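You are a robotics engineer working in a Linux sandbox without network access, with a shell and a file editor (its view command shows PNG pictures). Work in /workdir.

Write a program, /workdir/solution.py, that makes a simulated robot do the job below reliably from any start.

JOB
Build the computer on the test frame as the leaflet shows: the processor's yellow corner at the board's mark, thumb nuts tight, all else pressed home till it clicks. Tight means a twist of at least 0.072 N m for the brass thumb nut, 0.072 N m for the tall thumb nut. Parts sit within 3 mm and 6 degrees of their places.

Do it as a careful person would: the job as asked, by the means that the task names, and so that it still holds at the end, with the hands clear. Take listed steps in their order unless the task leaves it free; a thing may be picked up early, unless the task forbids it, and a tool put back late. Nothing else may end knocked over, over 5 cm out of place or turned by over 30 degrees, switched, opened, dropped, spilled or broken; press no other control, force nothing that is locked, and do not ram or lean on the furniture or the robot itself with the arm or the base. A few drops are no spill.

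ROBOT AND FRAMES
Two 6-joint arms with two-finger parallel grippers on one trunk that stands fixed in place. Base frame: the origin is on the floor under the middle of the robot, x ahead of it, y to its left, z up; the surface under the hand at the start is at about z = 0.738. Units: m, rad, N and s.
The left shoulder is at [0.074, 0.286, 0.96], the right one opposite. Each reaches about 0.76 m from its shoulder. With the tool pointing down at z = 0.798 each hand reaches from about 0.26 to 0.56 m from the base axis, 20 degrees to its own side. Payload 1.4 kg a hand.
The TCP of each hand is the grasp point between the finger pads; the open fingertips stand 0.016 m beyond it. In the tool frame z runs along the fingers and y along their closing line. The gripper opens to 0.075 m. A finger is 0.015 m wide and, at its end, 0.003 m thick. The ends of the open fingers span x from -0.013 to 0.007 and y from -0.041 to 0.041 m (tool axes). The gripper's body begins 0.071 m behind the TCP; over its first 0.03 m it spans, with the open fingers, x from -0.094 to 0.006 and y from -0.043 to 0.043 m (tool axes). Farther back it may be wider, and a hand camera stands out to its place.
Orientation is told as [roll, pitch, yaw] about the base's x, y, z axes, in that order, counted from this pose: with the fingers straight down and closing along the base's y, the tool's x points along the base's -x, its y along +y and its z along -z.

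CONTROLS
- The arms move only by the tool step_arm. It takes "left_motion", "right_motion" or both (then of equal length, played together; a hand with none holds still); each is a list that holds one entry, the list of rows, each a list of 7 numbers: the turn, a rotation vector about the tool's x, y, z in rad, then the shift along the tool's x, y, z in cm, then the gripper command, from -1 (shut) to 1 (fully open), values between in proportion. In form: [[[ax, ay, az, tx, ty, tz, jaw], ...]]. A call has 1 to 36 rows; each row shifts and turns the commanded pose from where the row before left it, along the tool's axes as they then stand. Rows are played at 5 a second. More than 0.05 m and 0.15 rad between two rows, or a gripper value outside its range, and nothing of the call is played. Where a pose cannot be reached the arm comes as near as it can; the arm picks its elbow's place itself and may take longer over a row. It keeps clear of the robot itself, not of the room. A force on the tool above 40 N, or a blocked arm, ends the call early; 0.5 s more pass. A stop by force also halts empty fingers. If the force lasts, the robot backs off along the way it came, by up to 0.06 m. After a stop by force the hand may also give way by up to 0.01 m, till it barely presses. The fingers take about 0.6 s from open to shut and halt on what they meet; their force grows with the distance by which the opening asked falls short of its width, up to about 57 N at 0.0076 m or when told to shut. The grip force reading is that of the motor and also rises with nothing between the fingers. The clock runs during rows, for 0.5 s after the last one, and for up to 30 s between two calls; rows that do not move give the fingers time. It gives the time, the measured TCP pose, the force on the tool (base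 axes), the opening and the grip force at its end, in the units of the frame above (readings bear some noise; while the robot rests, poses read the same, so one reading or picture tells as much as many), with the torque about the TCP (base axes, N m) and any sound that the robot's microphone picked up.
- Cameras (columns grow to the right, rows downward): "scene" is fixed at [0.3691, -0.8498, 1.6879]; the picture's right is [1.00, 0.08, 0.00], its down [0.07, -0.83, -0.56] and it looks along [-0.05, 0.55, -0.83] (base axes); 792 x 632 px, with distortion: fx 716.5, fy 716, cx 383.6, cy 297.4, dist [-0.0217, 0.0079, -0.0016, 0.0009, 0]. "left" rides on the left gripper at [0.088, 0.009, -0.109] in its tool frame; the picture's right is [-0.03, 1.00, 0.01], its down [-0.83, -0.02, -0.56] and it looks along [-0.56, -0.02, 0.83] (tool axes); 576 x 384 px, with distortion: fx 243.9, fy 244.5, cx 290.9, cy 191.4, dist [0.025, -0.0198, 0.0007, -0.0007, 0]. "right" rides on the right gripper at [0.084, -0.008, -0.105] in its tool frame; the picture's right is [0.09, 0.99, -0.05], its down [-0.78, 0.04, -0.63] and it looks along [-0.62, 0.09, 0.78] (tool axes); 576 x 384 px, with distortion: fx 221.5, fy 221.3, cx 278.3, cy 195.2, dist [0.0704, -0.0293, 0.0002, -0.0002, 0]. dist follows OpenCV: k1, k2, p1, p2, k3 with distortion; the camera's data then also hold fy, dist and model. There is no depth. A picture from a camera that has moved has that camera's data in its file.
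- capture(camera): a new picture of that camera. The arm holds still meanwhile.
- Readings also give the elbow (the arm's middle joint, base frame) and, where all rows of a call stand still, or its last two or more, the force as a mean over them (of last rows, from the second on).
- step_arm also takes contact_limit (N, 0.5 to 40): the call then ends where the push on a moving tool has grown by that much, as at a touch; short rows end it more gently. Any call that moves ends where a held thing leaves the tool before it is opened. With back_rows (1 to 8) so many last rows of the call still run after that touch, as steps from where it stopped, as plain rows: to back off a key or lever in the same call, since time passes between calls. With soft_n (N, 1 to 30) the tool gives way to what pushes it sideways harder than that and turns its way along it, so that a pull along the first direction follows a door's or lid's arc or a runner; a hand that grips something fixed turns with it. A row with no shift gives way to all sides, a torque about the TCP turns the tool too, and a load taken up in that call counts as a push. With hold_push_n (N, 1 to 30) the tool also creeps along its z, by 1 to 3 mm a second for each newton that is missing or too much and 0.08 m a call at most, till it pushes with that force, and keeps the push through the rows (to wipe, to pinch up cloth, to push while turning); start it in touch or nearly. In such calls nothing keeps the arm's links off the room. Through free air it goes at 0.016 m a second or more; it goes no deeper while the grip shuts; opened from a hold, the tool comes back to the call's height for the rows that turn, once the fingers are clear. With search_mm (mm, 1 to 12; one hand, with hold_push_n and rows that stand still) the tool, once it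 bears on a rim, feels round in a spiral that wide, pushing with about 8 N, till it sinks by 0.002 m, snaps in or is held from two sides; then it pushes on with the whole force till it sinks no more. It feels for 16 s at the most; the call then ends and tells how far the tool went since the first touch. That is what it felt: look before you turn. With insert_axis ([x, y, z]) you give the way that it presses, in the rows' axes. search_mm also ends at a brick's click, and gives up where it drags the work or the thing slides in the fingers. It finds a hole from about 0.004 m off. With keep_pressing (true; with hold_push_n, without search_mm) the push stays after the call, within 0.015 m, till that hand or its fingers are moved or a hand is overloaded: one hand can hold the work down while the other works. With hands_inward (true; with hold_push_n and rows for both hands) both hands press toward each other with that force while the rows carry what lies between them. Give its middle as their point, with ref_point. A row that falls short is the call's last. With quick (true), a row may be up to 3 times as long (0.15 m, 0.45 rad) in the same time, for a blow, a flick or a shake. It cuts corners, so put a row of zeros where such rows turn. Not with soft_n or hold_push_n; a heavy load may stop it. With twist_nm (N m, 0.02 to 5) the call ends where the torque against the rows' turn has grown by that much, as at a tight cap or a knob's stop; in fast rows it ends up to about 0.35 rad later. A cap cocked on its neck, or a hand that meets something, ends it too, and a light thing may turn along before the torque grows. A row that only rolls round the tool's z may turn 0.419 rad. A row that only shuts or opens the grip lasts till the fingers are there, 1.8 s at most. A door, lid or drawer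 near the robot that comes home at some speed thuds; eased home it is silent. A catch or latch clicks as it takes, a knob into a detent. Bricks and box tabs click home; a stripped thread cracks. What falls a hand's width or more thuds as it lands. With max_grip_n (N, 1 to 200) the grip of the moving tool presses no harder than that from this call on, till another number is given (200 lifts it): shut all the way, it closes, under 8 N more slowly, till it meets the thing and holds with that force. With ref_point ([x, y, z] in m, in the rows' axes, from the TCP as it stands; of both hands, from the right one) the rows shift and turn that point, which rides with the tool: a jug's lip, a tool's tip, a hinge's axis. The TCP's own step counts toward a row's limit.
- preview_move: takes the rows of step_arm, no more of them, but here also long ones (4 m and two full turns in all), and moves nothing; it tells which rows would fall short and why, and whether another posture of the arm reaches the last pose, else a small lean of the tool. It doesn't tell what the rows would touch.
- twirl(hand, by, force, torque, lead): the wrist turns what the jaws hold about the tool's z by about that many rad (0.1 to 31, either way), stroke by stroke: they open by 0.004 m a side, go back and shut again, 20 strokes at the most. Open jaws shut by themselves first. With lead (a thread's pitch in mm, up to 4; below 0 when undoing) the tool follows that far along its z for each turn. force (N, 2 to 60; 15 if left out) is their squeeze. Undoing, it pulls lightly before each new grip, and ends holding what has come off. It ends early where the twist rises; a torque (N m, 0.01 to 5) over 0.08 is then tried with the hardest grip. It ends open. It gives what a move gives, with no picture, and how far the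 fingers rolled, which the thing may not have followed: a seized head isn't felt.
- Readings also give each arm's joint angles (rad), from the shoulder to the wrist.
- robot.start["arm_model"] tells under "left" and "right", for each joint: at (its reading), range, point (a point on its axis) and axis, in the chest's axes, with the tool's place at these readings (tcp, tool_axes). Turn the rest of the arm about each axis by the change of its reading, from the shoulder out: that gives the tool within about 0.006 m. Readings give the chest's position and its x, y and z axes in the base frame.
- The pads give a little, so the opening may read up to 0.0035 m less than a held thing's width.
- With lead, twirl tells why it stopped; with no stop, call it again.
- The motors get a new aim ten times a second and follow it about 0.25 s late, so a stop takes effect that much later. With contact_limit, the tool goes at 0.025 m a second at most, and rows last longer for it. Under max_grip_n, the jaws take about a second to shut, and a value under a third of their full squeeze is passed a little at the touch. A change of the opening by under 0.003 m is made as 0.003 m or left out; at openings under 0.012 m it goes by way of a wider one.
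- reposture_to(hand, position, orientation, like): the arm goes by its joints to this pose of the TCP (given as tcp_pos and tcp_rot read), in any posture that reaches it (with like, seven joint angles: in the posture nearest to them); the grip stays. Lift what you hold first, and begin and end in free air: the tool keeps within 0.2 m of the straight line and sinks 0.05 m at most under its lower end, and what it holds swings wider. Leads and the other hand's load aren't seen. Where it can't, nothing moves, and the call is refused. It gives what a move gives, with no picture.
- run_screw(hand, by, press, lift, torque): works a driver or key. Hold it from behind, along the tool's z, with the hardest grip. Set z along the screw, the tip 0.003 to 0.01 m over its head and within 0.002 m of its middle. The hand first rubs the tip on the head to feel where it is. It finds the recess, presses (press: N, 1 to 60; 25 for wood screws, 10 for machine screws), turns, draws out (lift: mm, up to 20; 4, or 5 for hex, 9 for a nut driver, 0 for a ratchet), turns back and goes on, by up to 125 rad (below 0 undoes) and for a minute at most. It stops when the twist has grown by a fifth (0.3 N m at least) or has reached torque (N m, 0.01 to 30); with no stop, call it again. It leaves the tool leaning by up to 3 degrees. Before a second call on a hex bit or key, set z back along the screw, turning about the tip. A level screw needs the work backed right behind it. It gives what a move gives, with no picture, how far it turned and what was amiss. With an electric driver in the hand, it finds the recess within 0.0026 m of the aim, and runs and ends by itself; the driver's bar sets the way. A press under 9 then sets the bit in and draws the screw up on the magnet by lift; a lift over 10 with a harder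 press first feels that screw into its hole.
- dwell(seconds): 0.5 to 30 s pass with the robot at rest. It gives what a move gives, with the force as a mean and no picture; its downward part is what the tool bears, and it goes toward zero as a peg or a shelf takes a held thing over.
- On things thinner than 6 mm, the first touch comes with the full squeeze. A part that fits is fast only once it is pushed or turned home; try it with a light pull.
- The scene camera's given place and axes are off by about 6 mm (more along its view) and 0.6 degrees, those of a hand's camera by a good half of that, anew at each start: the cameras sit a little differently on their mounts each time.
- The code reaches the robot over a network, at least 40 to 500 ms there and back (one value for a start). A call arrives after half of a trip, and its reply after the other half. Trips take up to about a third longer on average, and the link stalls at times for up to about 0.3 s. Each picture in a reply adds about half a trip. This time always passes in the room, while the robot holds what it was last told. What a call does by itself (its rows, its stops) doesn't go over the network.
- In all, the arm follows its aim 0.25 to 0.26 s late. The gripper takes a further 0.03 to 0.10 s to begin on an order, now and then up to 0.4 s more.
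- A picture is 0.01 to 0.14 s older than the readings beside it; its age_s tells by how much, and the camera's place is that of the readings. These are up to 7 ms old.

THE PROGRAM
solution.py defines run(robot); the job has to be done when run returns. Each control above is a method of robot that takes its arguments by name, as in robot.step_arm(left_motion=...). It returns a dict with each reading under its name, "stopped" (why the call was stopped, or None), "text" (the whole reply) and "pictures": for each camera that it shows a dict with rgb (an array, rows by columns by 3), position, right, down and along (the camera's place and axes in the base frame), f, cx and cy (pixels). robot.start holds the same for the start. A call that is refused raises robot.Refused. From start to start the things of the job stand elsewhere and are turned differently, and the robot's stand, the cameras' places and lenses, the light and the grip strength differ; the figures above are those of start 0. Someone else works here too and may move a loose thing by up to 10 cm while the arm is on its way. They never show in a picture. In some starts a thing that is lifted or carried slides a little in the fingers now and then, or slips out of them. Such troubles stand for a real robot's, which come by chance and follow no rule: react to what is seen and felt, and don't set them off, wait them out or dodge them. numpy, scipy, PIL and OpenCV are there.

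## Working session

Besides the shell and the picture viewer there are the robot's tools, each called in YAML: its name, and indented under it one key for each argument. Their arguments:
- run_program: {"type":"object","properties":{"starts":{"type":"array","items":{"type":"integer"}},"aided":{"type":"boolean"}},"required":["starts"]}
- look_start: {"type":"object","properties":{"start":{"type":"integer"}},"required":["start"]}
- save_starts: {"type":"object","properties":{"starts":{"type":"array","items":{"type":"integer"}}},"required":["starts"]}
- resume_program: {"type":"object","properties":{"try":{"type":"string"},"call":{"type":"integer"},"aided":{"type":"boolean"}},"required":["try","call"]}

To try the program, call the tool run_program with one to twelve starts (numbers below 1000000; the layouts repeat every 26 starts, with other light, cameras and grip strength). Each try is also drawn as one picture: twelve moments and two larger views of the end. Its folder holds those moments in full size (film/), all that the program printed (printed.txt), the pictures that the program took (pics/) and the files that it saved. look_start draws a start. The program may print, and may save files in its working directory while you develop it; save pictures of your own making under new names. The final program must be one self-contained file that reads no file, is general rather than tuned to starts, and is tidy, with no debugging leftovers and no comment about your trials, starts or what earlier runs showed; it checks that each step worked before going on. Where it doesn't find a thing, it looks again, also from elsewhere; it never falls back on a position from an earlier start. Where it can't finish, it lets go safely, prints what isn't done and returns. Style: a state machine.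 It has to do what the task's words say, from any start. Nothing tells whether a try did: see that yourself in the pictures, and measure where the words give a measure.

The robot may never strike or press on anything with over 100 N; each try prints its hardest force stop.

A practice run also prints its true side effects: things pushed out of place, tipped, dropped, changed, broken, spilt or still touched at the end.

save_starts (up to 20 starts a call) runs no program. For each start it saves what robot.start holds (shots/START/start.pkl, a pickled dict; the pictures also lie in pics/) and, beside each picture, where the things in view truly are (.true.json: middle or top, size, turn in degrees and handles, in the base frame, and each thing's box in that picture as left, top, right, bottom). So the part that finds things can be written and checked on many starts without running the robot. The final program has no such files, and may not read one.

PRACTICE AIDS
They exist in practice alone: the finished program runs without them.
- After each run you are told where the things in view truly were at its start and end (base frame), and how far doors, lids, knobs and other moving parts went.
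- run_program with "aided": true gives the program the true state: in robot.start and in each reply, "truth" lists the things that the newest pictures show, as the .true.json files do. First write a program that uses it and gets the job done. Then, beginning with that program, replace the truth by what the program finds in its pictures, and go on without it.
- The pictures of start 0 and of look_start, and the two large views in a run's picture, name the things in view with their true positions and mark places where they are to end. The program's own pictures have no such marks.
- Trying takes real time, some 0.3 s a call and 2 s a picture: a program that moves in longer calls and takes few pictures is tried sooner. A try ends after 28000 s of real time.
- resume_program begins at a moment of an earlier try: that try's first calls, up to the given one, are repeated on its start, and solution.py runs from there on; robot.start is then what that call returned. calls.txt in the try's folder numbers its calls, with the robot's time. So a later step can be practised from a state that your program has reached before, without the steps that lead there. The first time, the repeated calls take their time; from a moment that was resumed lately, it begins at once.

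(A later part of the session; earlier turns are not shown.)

View /workdir/runs/077_start575/film.png

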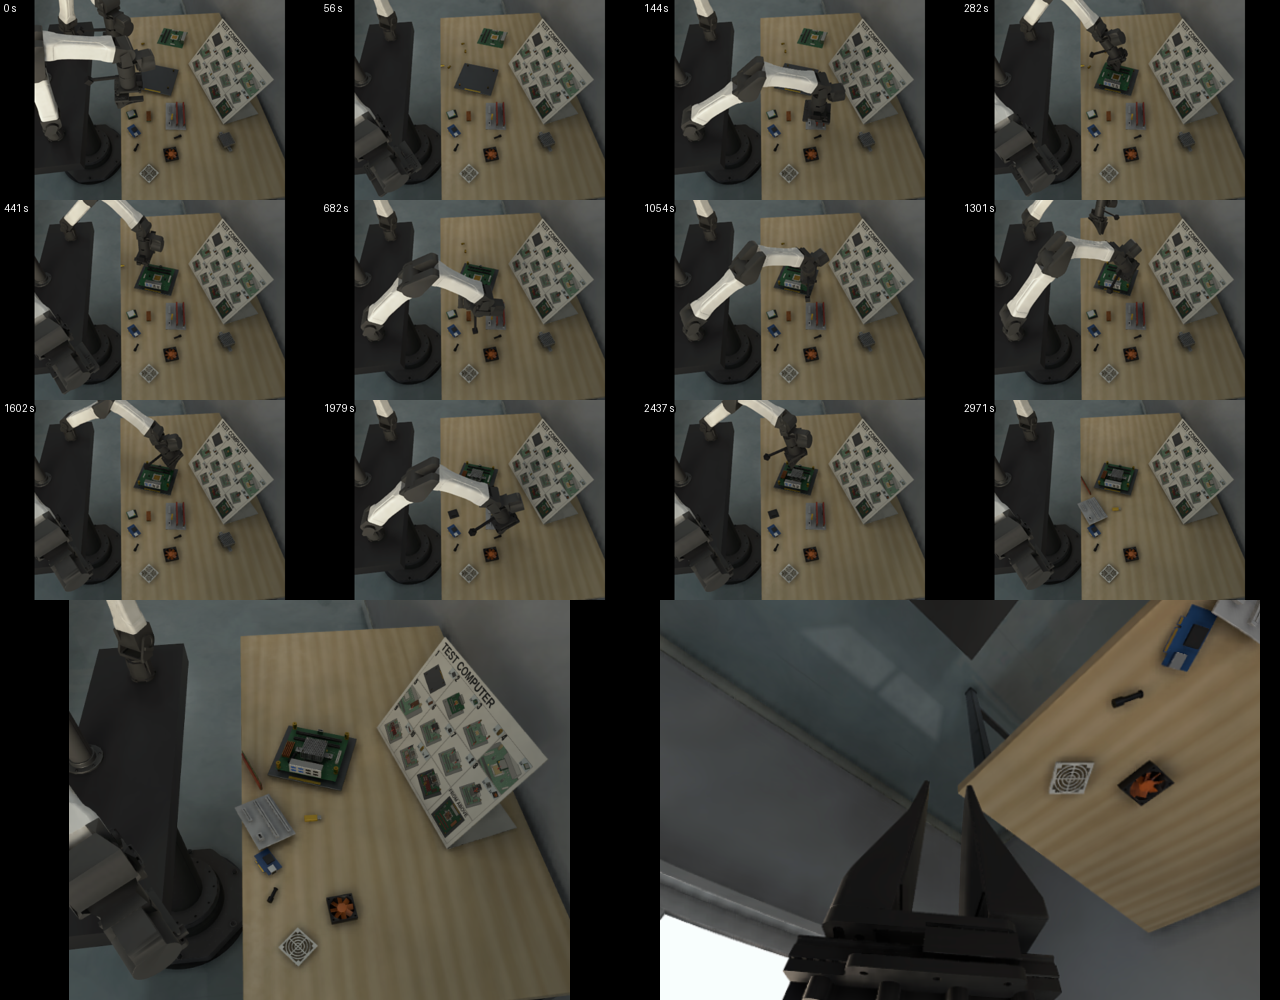

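```bash
cd /workdir && head -c 29000 src/l_handling.py
```

```text
# ---------------------------------------------------------------------------------------------
# Taking, passing on and setting down
# ---------------------------------------------------------------------------------------------

FINGERTIP = np.array([(-6.5, 0, END), (6.5, 0, END)]) * MM


class Moved(Setback):
    """A part lies otherwise than the plan assumed."""


def inspect(world, arm, *things):
    """Refine the poses of things from one new picture. Tells whether the last of them was seen."""
    view = world.look(arm)
    return [world.track(view, thing) for thing in things][-1]


def landmarks(world, point, but):
    """The larger things that lie near a point."""
    near = [thing for thing in world.known([but]) if thing.parent is world.table and thing.kind is not CARRIER
            and thing.shape.radius > 0.025 and norm(thing.middle - point) < 0.16 + thing.shape.radius]
    return sorted(near, key=lambda thing: norm(thing.middle - point) - thing.shape.radius)[:3]


def observe(world, point, distance, earlier=(), steepness=0.85, thing=None):
    """Bring the camera of an empty hand to bear on a point, from another direction than the earlier ones."""
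    def preference(directions):
        return 4 * abs(directions[:, 2] + steepness) + sum(2 * np.exp(-norm(directions - old) ** 2 / 0.15) for old in earlier)

    options = [(*vantage(world, arm, point, distance, preference, thing), arm) for arm in world.arms if not world.held_by(arm)]
    _, T, arm = min(options, key=lambda option: option[0])
    if T is None:
        raise Setback("no place to look from")
    with arm.venturing(T):
        go(world, arm, T)
    return arm


def witnesses(world, thing):
    """Bring the other hand's camera to bear on a held part, across the view of the hand that holds it, if it can be done."""
    def preference(directions):
        return 3 * abs(directions[:, 2] + 0.5) + 4 * (directions @ own_view) ** 2

    point, other = thing.T[:3, 3], world.other(thing.parent)
    own_view = unit(point - thing.parent.camera().T[:3, 3])
    cost, T = vantage(world, other, point, 0.14 + 0.6 * thing.shape.radius, preference, thing)
    trace('witness', cost)  #DBG
    if cost > 7:
        return []
    try:
        travel(world, other, T)
    except Setback:
        withdraw(world, other)
        return []
    return [other]


def reassess(world, thing):
    """Find out anew, with both cameras, how a part sits in the fingers. Tells whether that worked."""
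    helpers = witnesses(world, thing)
    thing.doubt(1 + 2 * len(helpers))
    seen = [inspect(world, eye, thing) for eye in [*helpers, thing.parent]]
    return seen[0] is not False and any(seen)


def look_round(world, point, distance, count, earlier=()):
    """Pictures of a place from several new directions."""
    views = []
    for _ in range(count):
        directions = [unit(point - view.arm.camera().T[:3, 3]) for view in [*earlier, *views]]
        views.append(world.look(observe(world, point, distance, directions)))
        for thing in landmarks(world, point, None):
            world.track(views[-1], thing)
    return views


def glances(world, thing, distance, count, steepness=0.65):
    """Look at a thing from one direction after another. Yields whether it was seen."""
    directions = []
    for _ in range(count):
        arm = observe(world, thing.middle, distance, directions, steepness, thing)
        directions.append(unit(thing.middle - arm.camera().T[:3, 3]))
        yield inspect(world, arm, *thing.chain())


def shows(world, thing, distance):
    """Whether a thing is seen where it is believed to be."""
    return any(glances(world, thing, distance, 3, 0.85))


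def make_sure_of(world, thing):
    """Look at a thing until it is clear that it is there, and which way round it lies."""
    looks = glances(world, thing, 0.12 + thing.shape.radius, 3)
    seen = [next(looks) for _ in range(3) if thing.certainty < 100 or thing.denied]
    if False in seen and True not in seen:
        raise Setback(f"the {thing.kind.name} is not where it was thought to be")


def level_roll(thing):
    """Give a round part that lies on its side axes of which one is level."""
    x, y, z = thing.T[2, :3]
    if len(thing.kind.turns) > 4 and abs(z) < 0.7 and not isinstance(thing.parent, Arm):
        thing.relabel(turn(2, np.arctan2(y, x)))


def holding(arm, thing):
    """Whether the jaws stand as they should on a part. If they miss a thin edge, they hold the narrower cover well enough."""
    slack = 9 if thing.kind in (PROCESSOR, MEMORY) and thing.grasp.width > 0.03 else 4.5
    return -slack * MM < arm.opening - thing.grasp.width * thing.world.size < 2.5 * MM


def close_on(world, arm, thing, grasp):
    """Shut the jaws, which square and centre the part between them."""
    arm.relax()
    arm.grip(0, thing.kind.squeeze)
    thing.grasp = grasp
    if not holding(arm, thing):
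        arm.grip(0, thing.kind.squeeze)
    if not holding(arm, thing):
        raise Setback(f"the jaws stopped at {arm.opening / MM:.1f} mm on the {thing.kind.name}")
    closing = arm.T[:3, 1]
    along = unit(np.cross(closing, UP if thing.parent is not world.other(arm) else arm.T[:3, 2]))
    jaws = pose(np.c_[along, closing, np.cross(along, closing)], apply(arm.T, grasp.bite[None])[0])
    thing.attach(arm, covariance=thing.play(jaws, (1.5, 0.7 + thing.wobble / 2, 3), (0.5, 2, 0.3)))
    thing.wobble = thing.kind.wobble
    arm.weight, arm.load_middle = thing.kind.weight, apply(thing.pose.T, thing.shape.middle[None])[0]
    square, thing.looks = thing.pose.placed() @ grasp.tool(world.size) @ shift(grasp.bite), 0
    world.belief.update(square.J[::2], -to_twist(square.T)[::2], np.diag(np.array([0.015, 0.015, 0.4 * MM]) ** -2))


def advance(world, arm, thing, aim, retreat):
    """Bring the open jaws round a part, looking on the way. retreat(T, distance) gives the line of approach."""
    for distance in (0.02, 0):
        hand = aim()
        if arm.room(hand) < 0.012:
            raise Moved(f"the {thing.kind.name} is out of this grasp's reach")
        arm.line(retreat(hand, distance), 0.008)
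        arm.settle(retreat(hand, distance), 1.2, 2.5, 3)
        inspect(world, arm, *thing.chain())
        if astray(hand, aim()) > 0.5:
            arm.line(retreat(hand, STAND_OFF), 0.008)
            raise Moved(f"the {thing.kind.name} lies otherwise than was thought")
    arm.settle(arm.unswung(aim(), aim()[:3, 3]), 1, 0.7, 4)


def check_hold(world, thing, *helpers):
    seen = [inspect(world, eye, thing) for eye in (thing.parent, *helpers)]
    if not holding(thing.parent, thing) or False in seen and True not in seen:
        raise Setback(f"the {thing.kind.name} does not sit in the fingers as it should")


def seize(world, thing, leg):
    """Take hold of a part where it lies. For a thin one the fingertips go right down to the table."""
    def aim():
        return raised(thing.T, -plunge) @ leg.turned @ leg.grasp.tool(world.size) @ leg.misfit

    def roomy(opening):
        return beside.gap(np.array([planned, backed_off(planned, 0.02)]), hand_balls(arm, opening)).min() > 0.003

    plunge = min(0.7 + 0.5 * sum(thing.failures.values()), 1.5) * MM * (thing.kind is PROCESSOR)
    arm, planned, least = leg.arm, aim(), gape(world, leg.grasp, norm(to_twist(leg.misfit)[:3]))
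    beside = Clutter(-np.inf, Clutter.around(world).groups, world.chart)
    arm.jaws = next(filter(roomy, np.minimum(least + np.array([0.008, 0.004]), FULL_OPENING)), least)
    go(world, arm, backed_off(planned, 0.045))
    if inspect(world, arm, *landmarks(world, thing.middle, thing), thing) is False:
        raise Setback(f"the {thing.kind.name} is not where it was")
    level_roll(thing)
    change = to_twist(inverse(planned) @ aim())
    if norm(change[:3]) > 0.12 or norm(change[3:]) > 0.008:
        raise Moved(f"the {thing.kind.name} lies otherwise than was thought")
    advance(world, arm, thing, aim, backed_off)
    if apply(aim(), FINGERTIP)[:, 2].min() < world.level + 0.5 * MM:
        bear_down(arm, aim(), aim()[:3, 3], 2)
    tool = leg.grasp.tool(world.size)
    thing.relabel(leg.turned @ tool @ leg.misfit @ inverse(tool))
    close_on(world, arm, thing, leg.grasp)
    inspect(world, arm, thing)


def work_loose(world, thing, holder):
    """Rock a held part out of its slot, and see that its holder does not come up with it."""
    def slot_height():
        view, eye = world.look(arm), arm.camera().T
        fit = max((search(view, holder.shape, inverse(eye) @ T, holder.freedom() + spread(0.7, 1.5), world.bodies(view, [holder]))
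                   for T in (holder.T, thing.T @ inverse(slot))), key=lambda fit: fit.quality)
        trace('loose', fit.quality * 100, (eye @ fit.pose @ slot - start)[2, 3] * 1e3, (thing.T - start)[2, 3] * 1e3)  #DBG
        return (eye @ fit.pose @ slot if fit.quality > 0.4 else start)[2, 3]

    def stays():
        return slot_height() - at_rest < 0.6 * (thing.T - start)[2, 3] - 0.5 * MM

    arm, start, steps = thing.parent, thing.T, np.arange(1, 25)
    slot = inverse(holder.T) @ start
    at_rest = slot_height()
    for swing in (3, 5, 7):
        rocking = shift(np.outer(steps, 0.5 * MM * UP)) @ start @ turn(0, swing * DEG * np.sin(steps * np.pi / 3))
        arm.follow(arm.nearest(rocking @ inverse(thing.pose.T)), free=False)
        if stays():
            arm.line(lifted(arm, arm.T, arm.T[2, 3] + 0.012), 0.004, free=False)
            if stays():
                return
        arm.line(start @ inverse(thing.pose.T), 0.002, free=False)
    let_go(world, thing, holder)
    raise Setback(f"the {thing.kind.name} sticks in the {holder.kind.name}")


def take(world, thing, leg):
    """Pick a part up."""
    arm, holder = leg.arm, thing.parent
    seize(world, thing, leg)
    if holder in world.of_kind(TRAY):
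        work_loose(world, thing, holder)
    arm.line(lifted(arm, arm.T, arm.T[2, 3] + (0.03 if holder is world.table else 0.02)), 0.006)
    check_hold(world, thing)
    trace('held', (apply(inverse(thing.pose.T), leg.grasp.bite[None])[0] - leg.grasp.point * world.size) @ thing.T[:3, :3].T * 1e3, 'c%.0f' % thing.certainty)  #DBG


def let_go(world, thing, support):
    """Open the jaws and draw the hand back."""
    arm = thing.parent
    arm.relax()
    thing.attach(support, covariance=thing.play(shift(thing.middle), *((1.5, 1) if support is world.table else (2.5, (1, 1, 3)))))
    if support is world.table and angle_from_up(thing.T[:3, 2]) < 0.2:
        lying = thing.pose.placed()
        world.belief.update(lying.J[:2], np.array([-lying.T[2, 1], lying.T[2, 0]]), np.eye(2) / (thing.kind.wobble * DEG) ** 2)
    arm.grip(gape(world, thing.grasp))
    arm.follow([*straight(arm.T, backed_off(arm.T, 0.012), 0.005), backed_off(arm.T, 0.024), backed_off(arm.T)])


def slide(world, thing, leg):
    """Slide a thing along the table, with all that it carries."""
    arm, way = leg.arm, 0 * UP
    seize(world, thing, leg)
    arm.weight, thing.home = 0.0, thing.T if thing.home is None else thing.home
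    try:
        for pull in np.arange(0, 5.1, 0.5):
            arm.haul(leg.station @ inverse(thing.pose.T), way * pull * thing.kind.weight - UP)
            rest = (leg.station - thing.T)[:3, 3] * (1, 1, 0)
            if norm(rest) < 0.005 or rest @ way < 0:
                break
            way = unit(rest)
    except Setback:
        thing.attach(world.table)
        raise
    let_go(world, thing, world.table)
    thing.doubt(1)
    if not inspect(world, arm, thing):
        raise Setback(f"the {thing.kind.name} did not slide as it should")


def drag(world, thing, leg):
    """Draw a part along the table with the shut fingertips."""
    arm, middle, move = leg.arm, thing.middle, (leg.station - thing.T)[:3, 3]
    arm.jaws = 0.001
    go(world, arm, raised(leg.touch, 0.025))
    if inspect(world, arm, *landmarks(world, middle, thing), thing) is False:
        raise Setback(f"the {thing.kind.name} is not where it was")
    hand = arm.nearest(shift(thing.middle - middle) @ leg.touch)
    arm.line(raised(hand, 0.007), 0.006)
    arm.settle(raised(hand, 0.007), 2, 3, 3)
    arm.line(hand, 0.002, free=False)
    bear_down(arm, hand, apply(hand, END * MM * UP[None])[0], 4)
    trace('down', (arm.T - hand)[:3, 3] * 1e3, arm.reply[arm.hand + "_force"])  #DBG
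    arm.haul(shift(move) @ raised(hand, (arm.T - hand)[2, 3]), (2 + thing.kind.weight) * (unit(move) - 2 * UP))
    trace('drawn', (arm.T - hand)[:3, 3] * 1e3, arm.reply[arm.hand + "_force"])  #DBG
    arm.relax()
    thing.lose()
    thing.hint = shift(0.7 * move) @ thing.hint
    arm.line(raised(arm.T, 0.03), 0.008)


def withdraw(world, arm):
    """After a mishap: note if a part has been dropped, and back off from all that is close."""
    thing = world.held_by(arm)
    arm.grip(arm.jaws, arm.squeeze)
    if thing and arm.opening < 0.5 * MM:
        thing.lose()
    if not world.held_by(arm) and not arm.jaws and arm.opening > 0.5 * MM:
        arm.grip(arm.opening + 0.01)
    clutter, balls = Clutter.around(world, arm), load_balls(world, arm)
    if clutter.gap(arm.T, balls) < 0.02:
        ways = [] if world.held_by(arm) else [arm.T, backed_off(arm.T), arm.T @ shift((0, 0, -0.05))]
        ways += list(shift(0.04 * yaws(8)[:, :3, 0]) @ arm.T) if arm.T[2, 3] > world.level + 0.11 else []
        ways = np.array([*ways, lifted(arm, arm.T, arm.T[2, 3] + 0.035)])
        barred = (arm.room(ways) < 0) + sum(norm(arm.angles(ways) - q) < 0.03 for q in arm.balked)
        if not barred.all():
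            way = ways[np.argmax(clutter.gap(ways, balls, 0.05) - barred)]
            with arm.venturing(way):
                arm.line(way, 0.008, free=False)
    if arm.stopped:
        arm.resync()


def withdraw_both(world):
    """An empty hand backs off first. One that cannot may be hemmed in by the other."""
    for arm in sorted(world.arms, key=lambda arm: bool(world.held_by(arm))):
        try:
            withdraw(world, arm)
        except (Setback, arm.robot.Refused):
            withdraw(world, world.other(arm))
            park(world, world.other(arm))
            withdraw(world, arm)


def discard(world, thing):
    """Lay a part on a free bit of table, as flat as may be, however it sits in the fingers."""
    arm, spots = thing.parent, free_spots(world, thing)
    hands = np.array([*turn(1, np.pi - np.array([0, 0.35, 0.7])), *thing.kind.rests @ inverse(thing.pose.T)])
    hands = (yaws(12)[:, None] @ hands).reshape(-1, 4, 4)
    balls, middles = load_balls(world, arm), apply(hands @ thing.pose.T, thing.shape.middle[None])[:, 0]
    heights = middles[:, 2] - (apply(hands, balls[:, :3])[..., 2] - balls[:, 3]).min(1)
    hands = (shift(spots)[:, None] @ shift(np.outer(heights - 0.008, UP) - middles) @ hands).reshape(-1, 4, 4)
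    costs = 300 * np.tile(heights, len(spots)) + norm(arm.angles(hands) - arm.q)
    usable = np.flatnonzero(np.minimum(arm.room(hands), arm.room(raised(hands, 0.04))) > 0.05)
    usable = usable[Clutter.around(world, but=[thing]).gap(raised(hands[usable], 0.01), balls) > 0.008]
    if not len(usable):
        raise Setback(f"no room to lay the {thing.kind.name} down")
    hand = hands[usable[costs[usable].argmin()]]
    go(world, arm, raised(hand, 0.04))
    arm.line(hand, 0.005, free=False)
    thing.lose()
    arm.grip(arm.opening + 0.015)
    arm.line(backed_off(hand, 0.05), 0.008)


def carry(world, thing, T):
    """Bring a held part to a pose."""
    arm, hand = thing.parent, T @ inverse(thing.pose.T)
    if arm.room(hand) < 0.008:
        raise Moved(f"the {thing.kind.name} cannot be brought there as it sits in the fingers")
    go(world, arm, hand)


def set_down(world, thing, station):
    arm = thing.parent
    carry(world, thing, raised(station, 0.022))
    inspect(world, arm, *landmarks(world, thing.middle, thing), thing)
    hand = station @ inverse(thing.pose.T)
    arm.line(raised(hand, 0.005), 0.008)
    arm.settle(raised(hand, 0.005), 1.5, 3, 2)
    arm.line(raised(hand, -0.001), 0.002, free=False)
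    push(thing, station, 2.5)
    let_go(world, thing, world.table)
    thing.set_downs += 1
    if not inspect(world, arm, thing):
        raise Setback(f"the {thing.kind.name} did not stay where it was set down")


def hand_over(world, thing, leg):
    """Pass a part to the other hand."""
    def aim():
        return thing.T @ leg.taker.tool(world.size)

    def retreat(T, distance):
        return T @ shift((0, 0, -distance))

    giver, taker = leg.arm, world.other(leg.arm)
    carry(world, thing, leg.meeting)
    sure = inspect(world, giver, thing) and thing.kind is not MEMORY and not thing.failures
    if not holding(giver, thing) or not (sure or reassess(world, thing)):
        raise Setback(f"the {thing.kind.name} does not sit in the fingers as it should")
    taker.jaws = gape(world, leg.taker) + 0.004
    travel(world, taker, retreat(aim(), ARMS_LENGTH))
    if not inspect(world, taker, thing):
        raise Setback(f"the {taker.hand} hand does not see the {thing.kind.name}")
    taker.line(retreat(aim(), 0.04))
    inspect(world, taker, thing)
    advance(world, taker, thing, aim, retreat)
    close_on(world, taker, thing, leg.taker)
    giver.grip(gape(world, leg.grasp) + 0.004)
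    giver.follow([*straight(giver.T, retreat(giver.T, 0.02), 0.007), retreat(giver.T, 0.04), retreat(giver.T, ARMS_LENGTH)])
    check_hold(world, thing, giver)


# ---------------------------------------------------------------------------------------------
# Fitting, pressing and tightening
# ---------------------------------------------------------------------------------------------

PECKS = np.array([turn(2, 2.4 * k)[:3, 0] * 0.45 * MM * max(k - 5, 0) ** 0.5 * bool(k % 5) for k in range(28)])
TIGHT, RUNNING_SQUEEZE, LEAST_TURNS, MOST_TURNS = 0.11, 22, 7, 11
SWEEP_PACE = np.array([0.04, 0.05, 0.07, 0.07, 0.08, 0.23])  # rad a row at which each joint still keeps the jaws on a nut


class Seat:
    """Where a part belongs, on another thing."""

    def __init__(self, world, kind, base, place):
        self.world, self.kind, self.base, self.place = world, kind, world.of_kind(base)[0], place
        self.part, self.way, self.done, self.setbacks = None, UPRIGHT, False, 0
        self.presses, self.wound, self.tight = 0, 0.0, False

    def placed(self):
        return self.base.placed() @ self.world.sized(self.place) @ self.way

    @property
    def T(self):
        return self.placed().T

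    def marks(self):
        """The things by which the seat is located. The first carries the others."""
        return list(dict.fromkeys(self.base.chain() + self.world.of_kind(FRAME)))

    def bears(self, nut):
        """Whether a nut stands on the stud, where it may have caught the thread."""
        return norm((apply(inverse(self.T), nut.middle[None])[0] - nut.shape.middle) / (4, 4, 7)) < MM

    def inspect(self, arm, *part):
        """Refine the poses of the marks, and of a part by them, from one new picture. Tells whether the part was seen."""
        view = self.world.look(arm)
        shown = [self.world.track(view, mark) for mark in self.marks()]
        if False in shown and True not in shown:
            logged(self.world, arm, self.marks())  #DBG
            raise Setback(f"the {self.marks()[0].kind.name} does not show where it was")
        seen = any(self.world.track(view, one) for one in part)
        logged(self.world, arm, [*self.marks(), *part])  #DBG
        return seen


def bear_down(arm, hand, point, force):
    """With the hand straight above or below a pose, push down at a point until it sinks no more."""
    for _ in range(5):
        height = arm.T[2, 3]
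        arm.exert(raised(hand, height - hand[2, 3]), -force * UP, point)
        if arm.T[2, 3] > height - 0.4 * MM:
            return


def push(thing, T, force):
    bear_down(thing.parent, T @ inverse(thing.pose.T), T[:3, 3], force)


def peck(arm, hand, point):
    """Lift the hand a little, bring it down at a pose, and push lightly."""
    if arm.T[2, 3] < hand[2, 3] - 0.002:
        arm.line(raised(arm.T, hand[2, 3] + 0.003 - arm.T[2, 3]), 0.003, free=False)
    hand = arm.unswung(hand, point)
    way = [*arm.nodded(arm.T, [max(hand[2, 3] + 0.004 - arm.T[2, 3], 0)]), *arm.nodded(hand, np.array([5, 5, 3, 1, -0.5, -2]) * MM)]
    arm.exert(way[-1], -1.5 * UP, point, way)
    bear_down(arm, hand, point, 4)


def overhang(thing):
    """How far the fingertips reach below a held part."""
    return -apply(inverse(thing.pose.T), FINGERTIP)[:, 2].min()


def insert(world, thing, seat):
    """Guide a held part into its seat, feeling round for it if it lands on the rim, and press it home.

    A long part that its hand's camera sees end on is first held up for the other hand to look at, and feels round
    with its far end, which the fingers hide."""
    def aim(height, offset=0.0, swing=0.0):
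        return shift(offset + height * UP) @ seat.T @ turn(2, swing) @ inverse(thing.pose.T)

    def sight():
        for eye in [*helpers, arm]:
            if eye is not arm:
                eye.unforeseen.loosen(np.eye(6) * 0.006 ** 2)
            view = world.look(eye)
            *shown, seen = [world.track(view, one) for one in [*seat.marks(), thing]]
            logged(world, eye, [*seat.marks(), thing])  #DBG
            if eye is not arm and not seen:
                helpers.clear()
        if False in shown and True not in shown:
            raise Setback(f"the {seat.marks()[0].kind.name} does not show where it was")
        if not holding(arm, thing) or arm.room(np.array([aim(0), aim(mouth + 0.003)])).min() < 0.008:
            raise Setback(f"the {thing.kind.name} has slid too far in the fingers")
        return (thing.T - seat.T)[:3, 3]

    arm, mouth, drift = thing.parent, thing.kind.mouth * world.size, np.zeros(3)
    helpers, hover, snug = [], mouth + 0.005 + 0.02 * thing.shape.radius, 0
    if thing.kind is MEMORY and thing.grasp.lean > 0.3:
        go(world, arm, lifted(arm, aim(0), aim(0.07)[2, 3]))
        helpers += witnesses(world, thing)
        thing.doubt(0.2 * len(helpers))
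        sight()
        helpers.clear()
    carry(world, thing, raised(seat.T, mouth + 0.016))
    sight()
    arm.line(aim(hover), 0.002)
    arm.settle(aim(hover), 3, 4, 3)
    sight()
    away = unit((seat.T - arm.camera().T)[:3, 3] * (1, 1, 0))
    for count, spot in enumerate(PECKS + 0.8 * np.outer(PECKS @ away, away)):
        swing = np.cross(away, spot)[2] / thing.shape.radius * (thing.kind is MEMORY)
        peck(arm, aim(mouth, spot + drift, swing), seat.T[:3, 3])
        helpers += witnesses(world, thing) if count in (2, 13) and not helpers else []
        if count % 7 == 6 and helpers:
            thing.doubt(0.5)
        miss = sight()
        trace('peck', *spot[:2] * 1e3, to_twist(inverse(seat.T) @ thing.T) * 1e3)  #DBG
        if thing.kind is MEMORY and miss[2] > mouth + 1.5 * MM:
            push(thing, thing.T, 10)
            miss = sight()
        if count and miss[2] < -5 * MM and not clicked(arm):
            raise Setback(f"the {thing.kind.name} cannot be where it seems to be")
        if count > 3 and miss[2] > mouth + 0.01:
            raise Setback(f"something keeps the {thing.kind.name} far above its seat")
        entered = miss[2] < mouth - 1.2 * MM and norm(miss[:2]) < 2.5 * MM
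        if thing.kind.clicks and (entered or count % 3 == 2 and norm(miss[:2]) < 0.8 * MM) and norm(thing.grasp.point[:2]) < 0.03:
            seat.part = thing  # if the arm is stopped now, the part is left where it is
            arm.grip(0)
            if press(arm, arm.T, seat.T[:3, 3]) or entered and not thing.kind.handed:
                return
            seat.part = None
            if thing.kind.handed:
                helpers += [] if helpers else witnesses(world, thing)
                thing.doubt(len(helpers))
            miss = sight()
        snug += thing.kind in NUTS and entered and norm(miss[:2]) < 1.2 * MM
        if clicked(arm) or snug == 3 or (miss[2] < max(mouth - 2.5 * MM, 1.3 * MM) and norm(miss[:2]) < 2.5 * MM):
            return
        if (miss[2] < overhang(thing) + 1 * MM or thing.kind in (PROCESSOR, GUARD) and count > 2) and norm(miss[:2]) < 0.75 * MM:
            return
        if norm((miss - spot)[:2]) > 3.5 * MM:
            arm.line(raised(arm.T, 0.01), 0.004, free=False)
            arm.settle(aim(hover), 2, 4, 3)
        drift = np.clip(drift + 0.4 * (spot - miss) * (1, 1, 0), -2 * MM, 2 * MM)
    raise Setback(f"the {thing.kind.name} does not go into its seat")


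def clicked(arm):
    return "snap" in arm.heard or "click" in arm.heard


def press(arm, hand, point):
    """With the hand about a pose, press down on a point, harder and harder. Tells whether it clicked."""
    start = arm.T[2, 3]
    for force in np.unique(np.minimum((9, 15, 20, 24, 27, 30, 33), arm.strength(hand, point))):
        if clicked(arm) or norm(arm.reply[arm.hand + "_force"]) > 35 or arm.T[2, 3] < min(start, hand[2, 3]) - 0.005:
            break
        bear_down(arm, hand, point, force)
        trace('press', force, (arm.T - hand)[:3, 3] * 1e3, arm.reply[arm.hand + "_force"])  #DBG
    bear_down(arm, hand, point, 2)
    return clicked(arm)


def rub(arm, hand, T):
    """Work a part at T off any guide on which it has caught, with the fingertips going to and fro on it."""
    bear_down(arm, hand, T[:3, 3], 4)
    hand = raised(hand, (arm.T - hand)[2, 3])
    for axis, (place, pull) in itertools.product((0, 1, 0), ((3, 2), (-3, -2), (0, 1))):
        arm.haul(shift(place * MM * T[:3, axis]) @ hand, pull * T[:3, axis] - 4 * UP)
        trace('rub', (arm.T - hand)[:3, 3] @ T[:3, :3] * 1e3)  #DBG
    arm.relax()


def press_home(world, thing, seat):
    """Press on the middle of a part that stands in the mouth of its seat, with the fingertips or with the jaws shut on
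    it. Returns the arm that did it."""
    def aim():
        return thing.T @ leg.turned @ leg.grasp.tool(world.size)

    grips = Grips(world, thing, thing.kind.presses)
    costs, ways = grips.at(thing.T)
    for a, g in np.argwhere(np.isfinite(costs) & thing.kind.clicks):
        costs[a, g] += 0.4 * max(30 - world.arms[a].strength(thing.T @ ways[a, g] @ grips.tools[g], thing.middle), 0)
    if not np.isfinite(costs.min()):
        raise Setback(f"no fingertip reaches the top of the {thing.kind.name}")
    a, g = np.unravel_index(costs.argmin(), costs.shape)
    arm, leg = world.arms[a], Leg(world.arms[a], grips.grasps[g], ways[a, g])
    trace('presser', 'LR'[a], leg.grasp.lean / DEG, leg.grasp.width * 1e3, costs.min())  #DBG
    arm.jaws = 0.001
    thing.failures[arm.hand, leg.grasp] += 1
    if leg.grasp.width:
        seize(world, thing, leg)
        arm.grip(0)
        if not press(arm, arm.T, thing.middle):
            upright = min(seat.T @ thing.kind.turns, key=lambda T: astray(thing.T, T))
            rub(arm, arm.nearest(upright @ inverse(thing.pose.T)), upright)
            press(arm, arm.T, thing.middle)
        let_go(world, thing, seat.base)
        return arm
    go(world, arm, raised(aim(), 0.022))
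    inspect(world, arm, *thing.chain())
    arm.line(raised(aim(), 0.003), 0.006)
    arm.settle(raised(aim(), 0.003), 0.7, 1.5)
    arm.line(raised(aim(), -0.002), 0.0015, free=False)
    if thing.kind is PROCESSOR:
        rub(arm, aim(), thing.T)
    else:
        press(arm, aim(), apply(aim(), leg.grasp.bite[None])[0])
    arm.line(raised(aim(), 0.022), 0.008)
    return arm


def sits(world, thing, seat, arm, height):
    """Whether a part is seen within some height over its seat: from where a hand is, or else from elsewhere."""
    directions = []
    for attempt in range(3):
        arm = observe(world, thing.middle, 0.16, directions, 0.65, thing) if attempt else arm
        directions.append(unit(thing.middle - arm.camera().T[:3, 3]))
        seen = seat.inspect(arm, thing)
        miss = min(to_twist(inverse(seat.T) @ thing.T @ thing.kind.turns), key=norm)
        trace('sits', miss * 1e3)  #DBG
        skew = norm(miss[:2 if thing.kind in NUTS else 3])
        if seen and norm(miss[3:5]) < 2.5 * MM and miss[5] < height and skew < 0.025 + max(MM, height - 2 * MM) / thing.shape.radius:
            return True
    return False


def stroke_for(world, nut, seat):
    """The arm and grasp that can turn a nut farthest at a time, and the angles that the stroke goes through."""
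    grips, angles = Grips(world, nut), np.arange(360, -360, -10) * DEG
    hands = (raised(seat.T, 0.001) @ turn(2, angles[:36]))[:, None] @ grips.tools
    costs = np.tile(grips.by_clearance(hands, grips.by_reach(hands), grips.clutter), (2, 1, 1))
    best, best_merit = None, 0
    for a, g in np.argwhere(np.isfinite(costs).sum(0) > 8):
        arm, grasp = world.arms[a], grips.grasps[g]
        jumps = abs(np.diff(arm.angles(np.tile(hands[:, g], (2, 1, 1))), axis=0, prepend=0)).max(1)
        good = (costs[:, a, g] < grasp.cost + grasp.lean ** 2 + 1.4) & (jumps < 0.35)
        camera_gaps = np.tile(grips.clutter.gap(hands[:, g], ha
```

```bash
cd /workdir && tail -c +29001 src/l_handling.py
```

```text
nd_balls(arm, 0)[-3:]), 2)
        for margin, favour in ((0.022, 1), (0.014, 0.5), (0, 0.2)):
            for run in np.split(np.arange(72), np.flatnonzero(~good | (camera_gaps < margin))):
                run = run[1:][:21]
                merit = (len(run) - 2) / (1 + costs[run, a, g].mean() + 3 * max(abs(grasp.lean) - 0.35, 0)) if len(run) > 4 else 0
                if favour * merit > best_merit:
                    best, best_merit = (arm, grasp, angles[run]), favour * merit
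    return best


def twist_borne(arm, leads):
    """The twist about the upright that best explains how much more the commands lead the joints."""
    J = adjoint(pose(arm.T[:3, :3], -0.01 * arm.T[:3, 2])) @ jacobian(arm.hand, arm.q)
    likely = np.diag([0.1, 0.1, 1, 5, 5, 5]) ** 2
    return -(likely @ J @ np.linalg.solve(J.T @ likely @ J + np.diag(0.5 * arm.band(arm.q) * STIFFNESS) ** 2, leads * STIFFNESS))[2]


def tighten(world, nut, seat, arm, grasp, angles):
    """Run a nut down its stud, stroke by stroke, until the pads slip on it. Tells whether it bears enough twist."""
    def hand(angle):
        return raised(seat.T, (1.5 if arm.jaws else -0.5) * MM) @ turn(2, angle) @ grasp.tool(world.size)

    def sweep(start, end):
        fine = np.linspace(start, end, 40)
        rows = np.r_[0, np.cumsum((abs(np.diff(arm.angles(hand(fine)), axis=0)) / SWEEP_PACE).max(1))]
        arm.follow(hand(np.interp(np.linspace(0, rows[-1], int(rows[-1]) + 2), rows, fine)), free=False, quick=True)

    def pinch(squeeze):
        arm.grip(0, squeeze)
        if arm.opening < 0.006:
            raise Setback(f"the jaws missed the {nut.kind.name}")

    def centre(angle):
        refresh(world, arm)
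        seat.inspect(arm)
        arm.settle(hand(angle), 1.5, 1.5, 2)

    def leads():
        """Mean lead of the commands in small steps over one facet of the nut's head."""
        readings = []
        for step in (9, 18, 27, 36):
            arm.follow([hand(trial - step * DEG)], free=False)
            readings.append(arm.lead())
        arm.grip(wide)
        sweep(trial - 36 * DEG, trial)
        return np.mean(readings, 0)

    first, last, trial, twist = angles[0], angles[-1], angles.mean() + 18 * DEG, 0.0
    arm.jaws = wide = gape(world, grasp)
    go(world, arm, backed_off(hand(first)))
    seat.inspect(arm, nut)
    advance(world, arm, seat.base, lambda: hand(first), backed_off)
    nut.attach(seat.base, seat.placed() @ shift(UP * MM), spread(1, (0.5, 0.5, 1.5)))
    strokes = 0 if seat.wound and not seat.tight else 1
    while True:
        for _ in range(strokes):
            pinch(RUNNING_SQUEEZE)
            seat.wound += (first - last) / (2 * np.pi)
            sweep(first, last)
            arm.grip(wide)
            sweep(last, first)
        if seat.wound > LEAST_TURNS or not strokes:
            sweep(first, trial)
            centre(trial)
            idle = leads()
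            pinch(200)
            twist = twist_borne(arm, leads() - idle)
            trace('twist %.1f %.3f' % (seat.wound, twist))  #DBG
            if twist > TIGHT or seat.wound > MOST_TURNS:
                break
            sweep(trial, first)
        centre(first)
        strokes = round(4.5 / (first - last))
    arm.line(backed_off(arm.T), 0.008)
    return twist > TIGHT
```

```bash
cd /workdir && cat tools/raw.py; cat dev/pic.py | head -20; awk '$1>1130' runs/077_start575/calls.txt | awk '{c=substr($4,1,1); if(c=="c") printf "%s ",$1; else if (c=="r") printf "R "}'; echo; awk '$1%50==0 && $1>1100' runs/077_start575/calls.txt | awk '{printf "%s:%s ",$1,$2}'
```

```text
"""raw.py cols scale run:call[:x,y,half] ... (x,y,half in overlay pixels) -> v/a.png"""
import sys; sys.path[:0]=['/workdir/dev']
from pic import *
c,s=int(sys.argv[1]),float(sys.argv[2]); ims=[]
for a in sys.argv[3:]:
    r,n,*k=a.split(':'); im=cv2.resize(View(pic(r,int(n)),1,None).rgb[:,:,::-1].clip(0,255),None,fx=2,fy=2,interpolation=cv2.INTER_CUBIC); im=(255*(im.clip(0,255)/255)**.75).astype(np.uint8)
    if k: x,y,h=map(int,k[0].split(',')); im=cv2.getRectSubPix(im,(3*h,2*h),(x,y))
    im=cv2.resize(im,(int(576*s),int(384*s)),interpolation=cv2.INTER_AREA if im.shape[1]>576*s else cv2.INTER_CUBIC); cv2.putText(im,f'{r}:{n}',(4,14),0,.5,(0,255,255),1); ims.append(im)
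while len(ims)%c: ims.append(ims[0]*0)
cv2.imwrite('/workdir/v/a.png',np.vstack([np.hstack(ims[i:i+c]) for i in range(0,len(ims),c)]))
import sys; sys.path[:0]=['/workdir/dev','/workdir/tools']
import json,glob
import run as R
from run import *
def rundir(r): return sorted(glob.glob(f'/workdir/runs/*{r}' if '_' in str(r) else f'/workdir/runs/*_start{r}'))[-1]
def pic(r,call):
    d=rundir(r); caps=[int(l.split()[0]) for l in open(d+'/calls.txt') if 'capture' in l]; k=caps.index(call)+1
    fs=sorted((f for f in glob.glob(f'{d}/pics/*.png') if '/000_' not in f),key=lambda f:int(os.path.basename(f).split('_')[0])); f=fs[k-1-(len(caps)-len(fs))]
    p=json.load(open(f[:-4]+'.json')); p['rgb']=cv2.imread(f)[:,:,::-1]; p['hand']=f[:-4].split('_')[-1]; return p
def ck(r,n): return restore(f'{rundir(r)}/ck{n}.pkl')[0]
def opening(r,call,hand):
    o=None
    for l in open(rundir(r)+'/moves.txt'):
        w=l.split()
        if int(w[0])<call and w[1]==hand[0]: o=float(w[w.index('op')+1])*MM
    return o
1131 1134 1141 1143 1145 1147 1150 1161 1166 1171 1177 1179 1181 1183 1189 1193 R 1196 1198 1200 1203 1205 1212 1214 1216 1223 R 1227 1229 1233 1236 1238 1240 1242 1246 1252 1256 1258 1261 1265 R 1272 1273 1275 1277 1280 1282 1288 1289 1291 1293 1295 1297 1307 1308 1310 1312 R 1315 1318 1321 1331 1332 1334 1336 1339 1342 1348 1349 1351 R 1354 1356 1358 1365 1366 1368 1370 1372 1374 1384 1385 1387 1389 1391 1393 1395 R 1406 1407 1409 1411 1413 1415 1422 1423 1425 1427 1430 1432 1442 1443 1445 R 1448 1451 1453 1459 1460 1462 1464 1469 1471 1479 1480 1482 1484 1486 1488 1490 R 1499 1500 1502 1504 1506 1509 1517 1518 1520 1522 1527 1529 1531 1533 R 1537 1539 1541 R 1545 1548 1553 1555 1562 1564 1566 1569 1572 1579 R 1588 1589 1596 1597 1604 1605 1610 1611 1615 1618 1623 1626 1633 R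 1642 1643 1650 1657 1664 1671 1678 1685 1692 1699 1706 1713 R 1722 1723 1730 1731 1739 1740 1745 1746 1749 1752 1756 1759 1762 1768 1773 1780 1783 1786 1789 R 1797 1798 R 1803 1806 1815 1818 1822 1824 1826 1828 1831 1833 1835 1837 R 
1150:1905.6 1200:1979.0 1250:2041.2 1300:2110.8 1350:2183.2 1400:2248.7 1450:2320.7 1500:2387.8 1550:2515.2 1600:2583.9 1650:2667.6 1700:2727.9 1750:2789.4 1800:2858.4 
```

```bash
cd /workdir && rm -f v/a.png && python tools/raw.py 4 0.8 575:1216:550,290,150 575:1223:550,290,150 575:1227:550,290,150 575:1229:550,290,150 575:1233:550,290,150 575:1240:550,290,150 575:1246:550,290,150 575:1252:550,290,150 575:1256:550,290,150 575:1258:550,290,150 575:1261:550,290,150 575:1265:550,290,150 575:1272 575:1273 575:1275 575:1277:550,290,150 575:1280:550,290,150 575:1282:550,290,150 575:1288 575:1289
```

```text
(no output)
```

View /workdir/v/a.png

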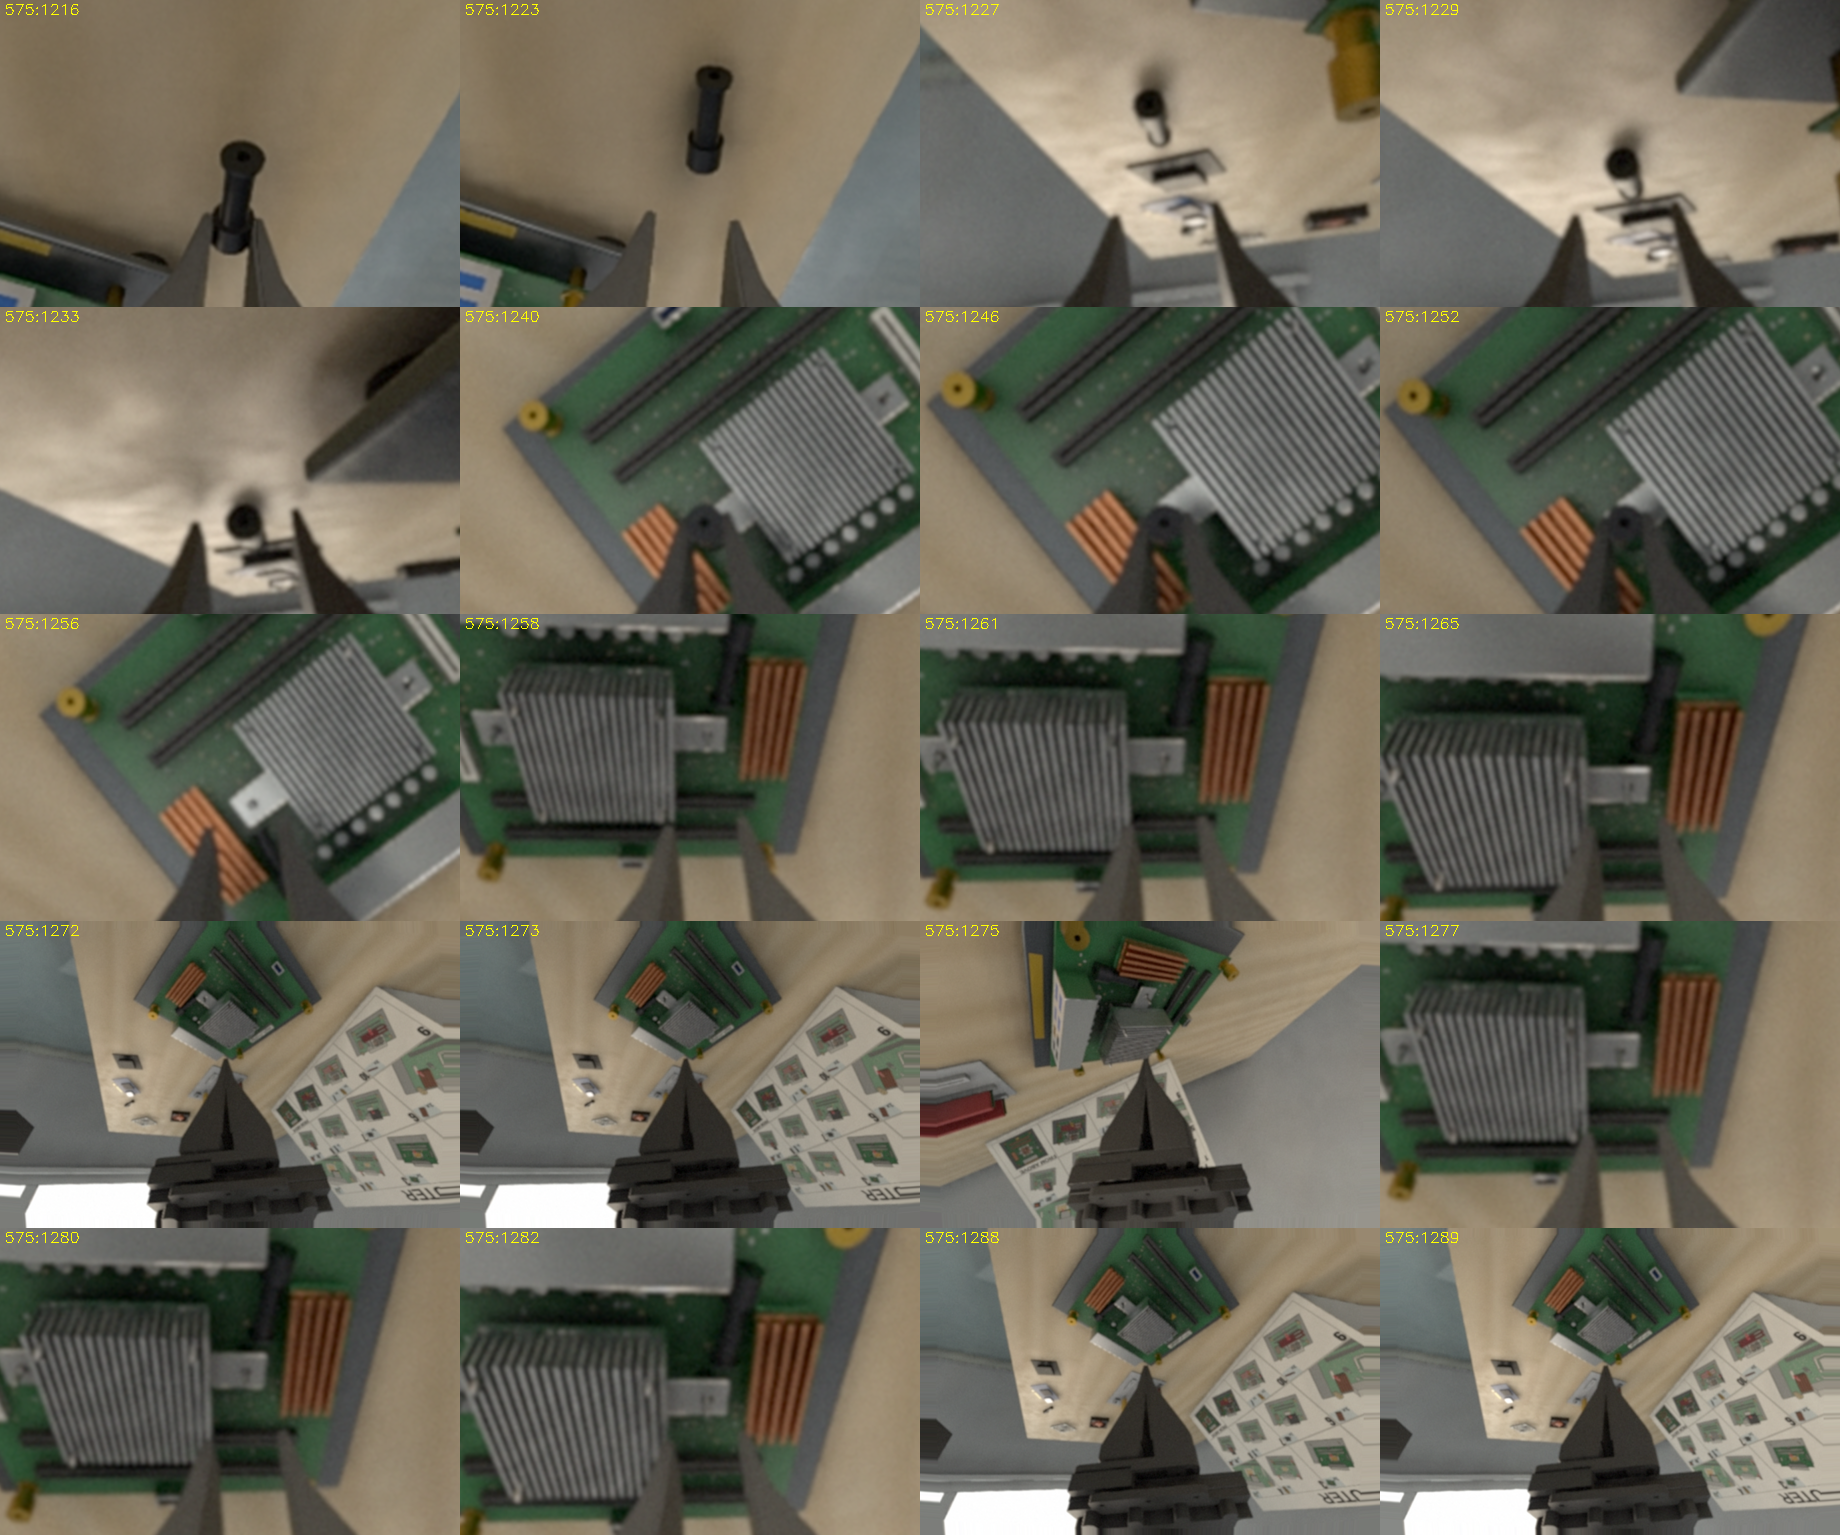

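```bash
cd /workdir && rm -f v/a.png && python tools/raw.py 5 0.66 575:1541 575:1545:550,290,150 575:1553:550,290,150 575:1555:550,290,150 575:1562:550,290,150 575:1566:550,290,150 575:1579:550,290,150 575:1588:576,230,150 575:1610:576,230,150 575:1633:550,290,150 575:1739:576,230,150 575:1773 575:1797 575:1803 575:1806 575:1815 575:1818 575:1822 575:1824 575:1826 575:1828 575:1831 575:1833 575:1835 575:1837; sed -n 1795,1841p runs/077_start575/calls.txt | awk '{printf "%s:%s:%s ",$1,$2,substr($4,1,1)}'
```

```text
1795:2846.4:r 1796:2848.5:s 1797:2848.6:c 1798:2849.3:c 1799:2850.6:r 1800:2858.4:s 1801:2859.2:s 1802:2862.2:s 1803:2862.2:c 1804:2870.6:s 1805:2876.8:s 1806:2876.9:c 1807:2878.1:s 1808:2878.9:s 1809:2879.7:s 1810:2881.1:s 1811:2881.8:s 1812:2882.6:s 1813:2884.0:s 1814:2885.6:s 1815:2885.6:c 1816:2893.1:s 1817:2898.7:s 1818:2898.8:c 1819:2899.9:s 1820:2900.7:s 1821:2903.2:s 1822:2903.2:c 1823:2906.2:s 1824:2906.2:c 1825:2911.5:s 1826:2911.6:c 1827:2917.9:s 1828:2917.9:c 1829:2924.1:s 1830:2930.1:s 1831:2930.1:c 1832:2940.0:s 1833:2940.1:c 1834:2943.7:s 1835:2943.8:c 1836:2949.8:s 1837:2949.8:c 1838:2963.7:s 1839:2964.5:s 1840:2965.3:r 1841:2970.9:s 
```

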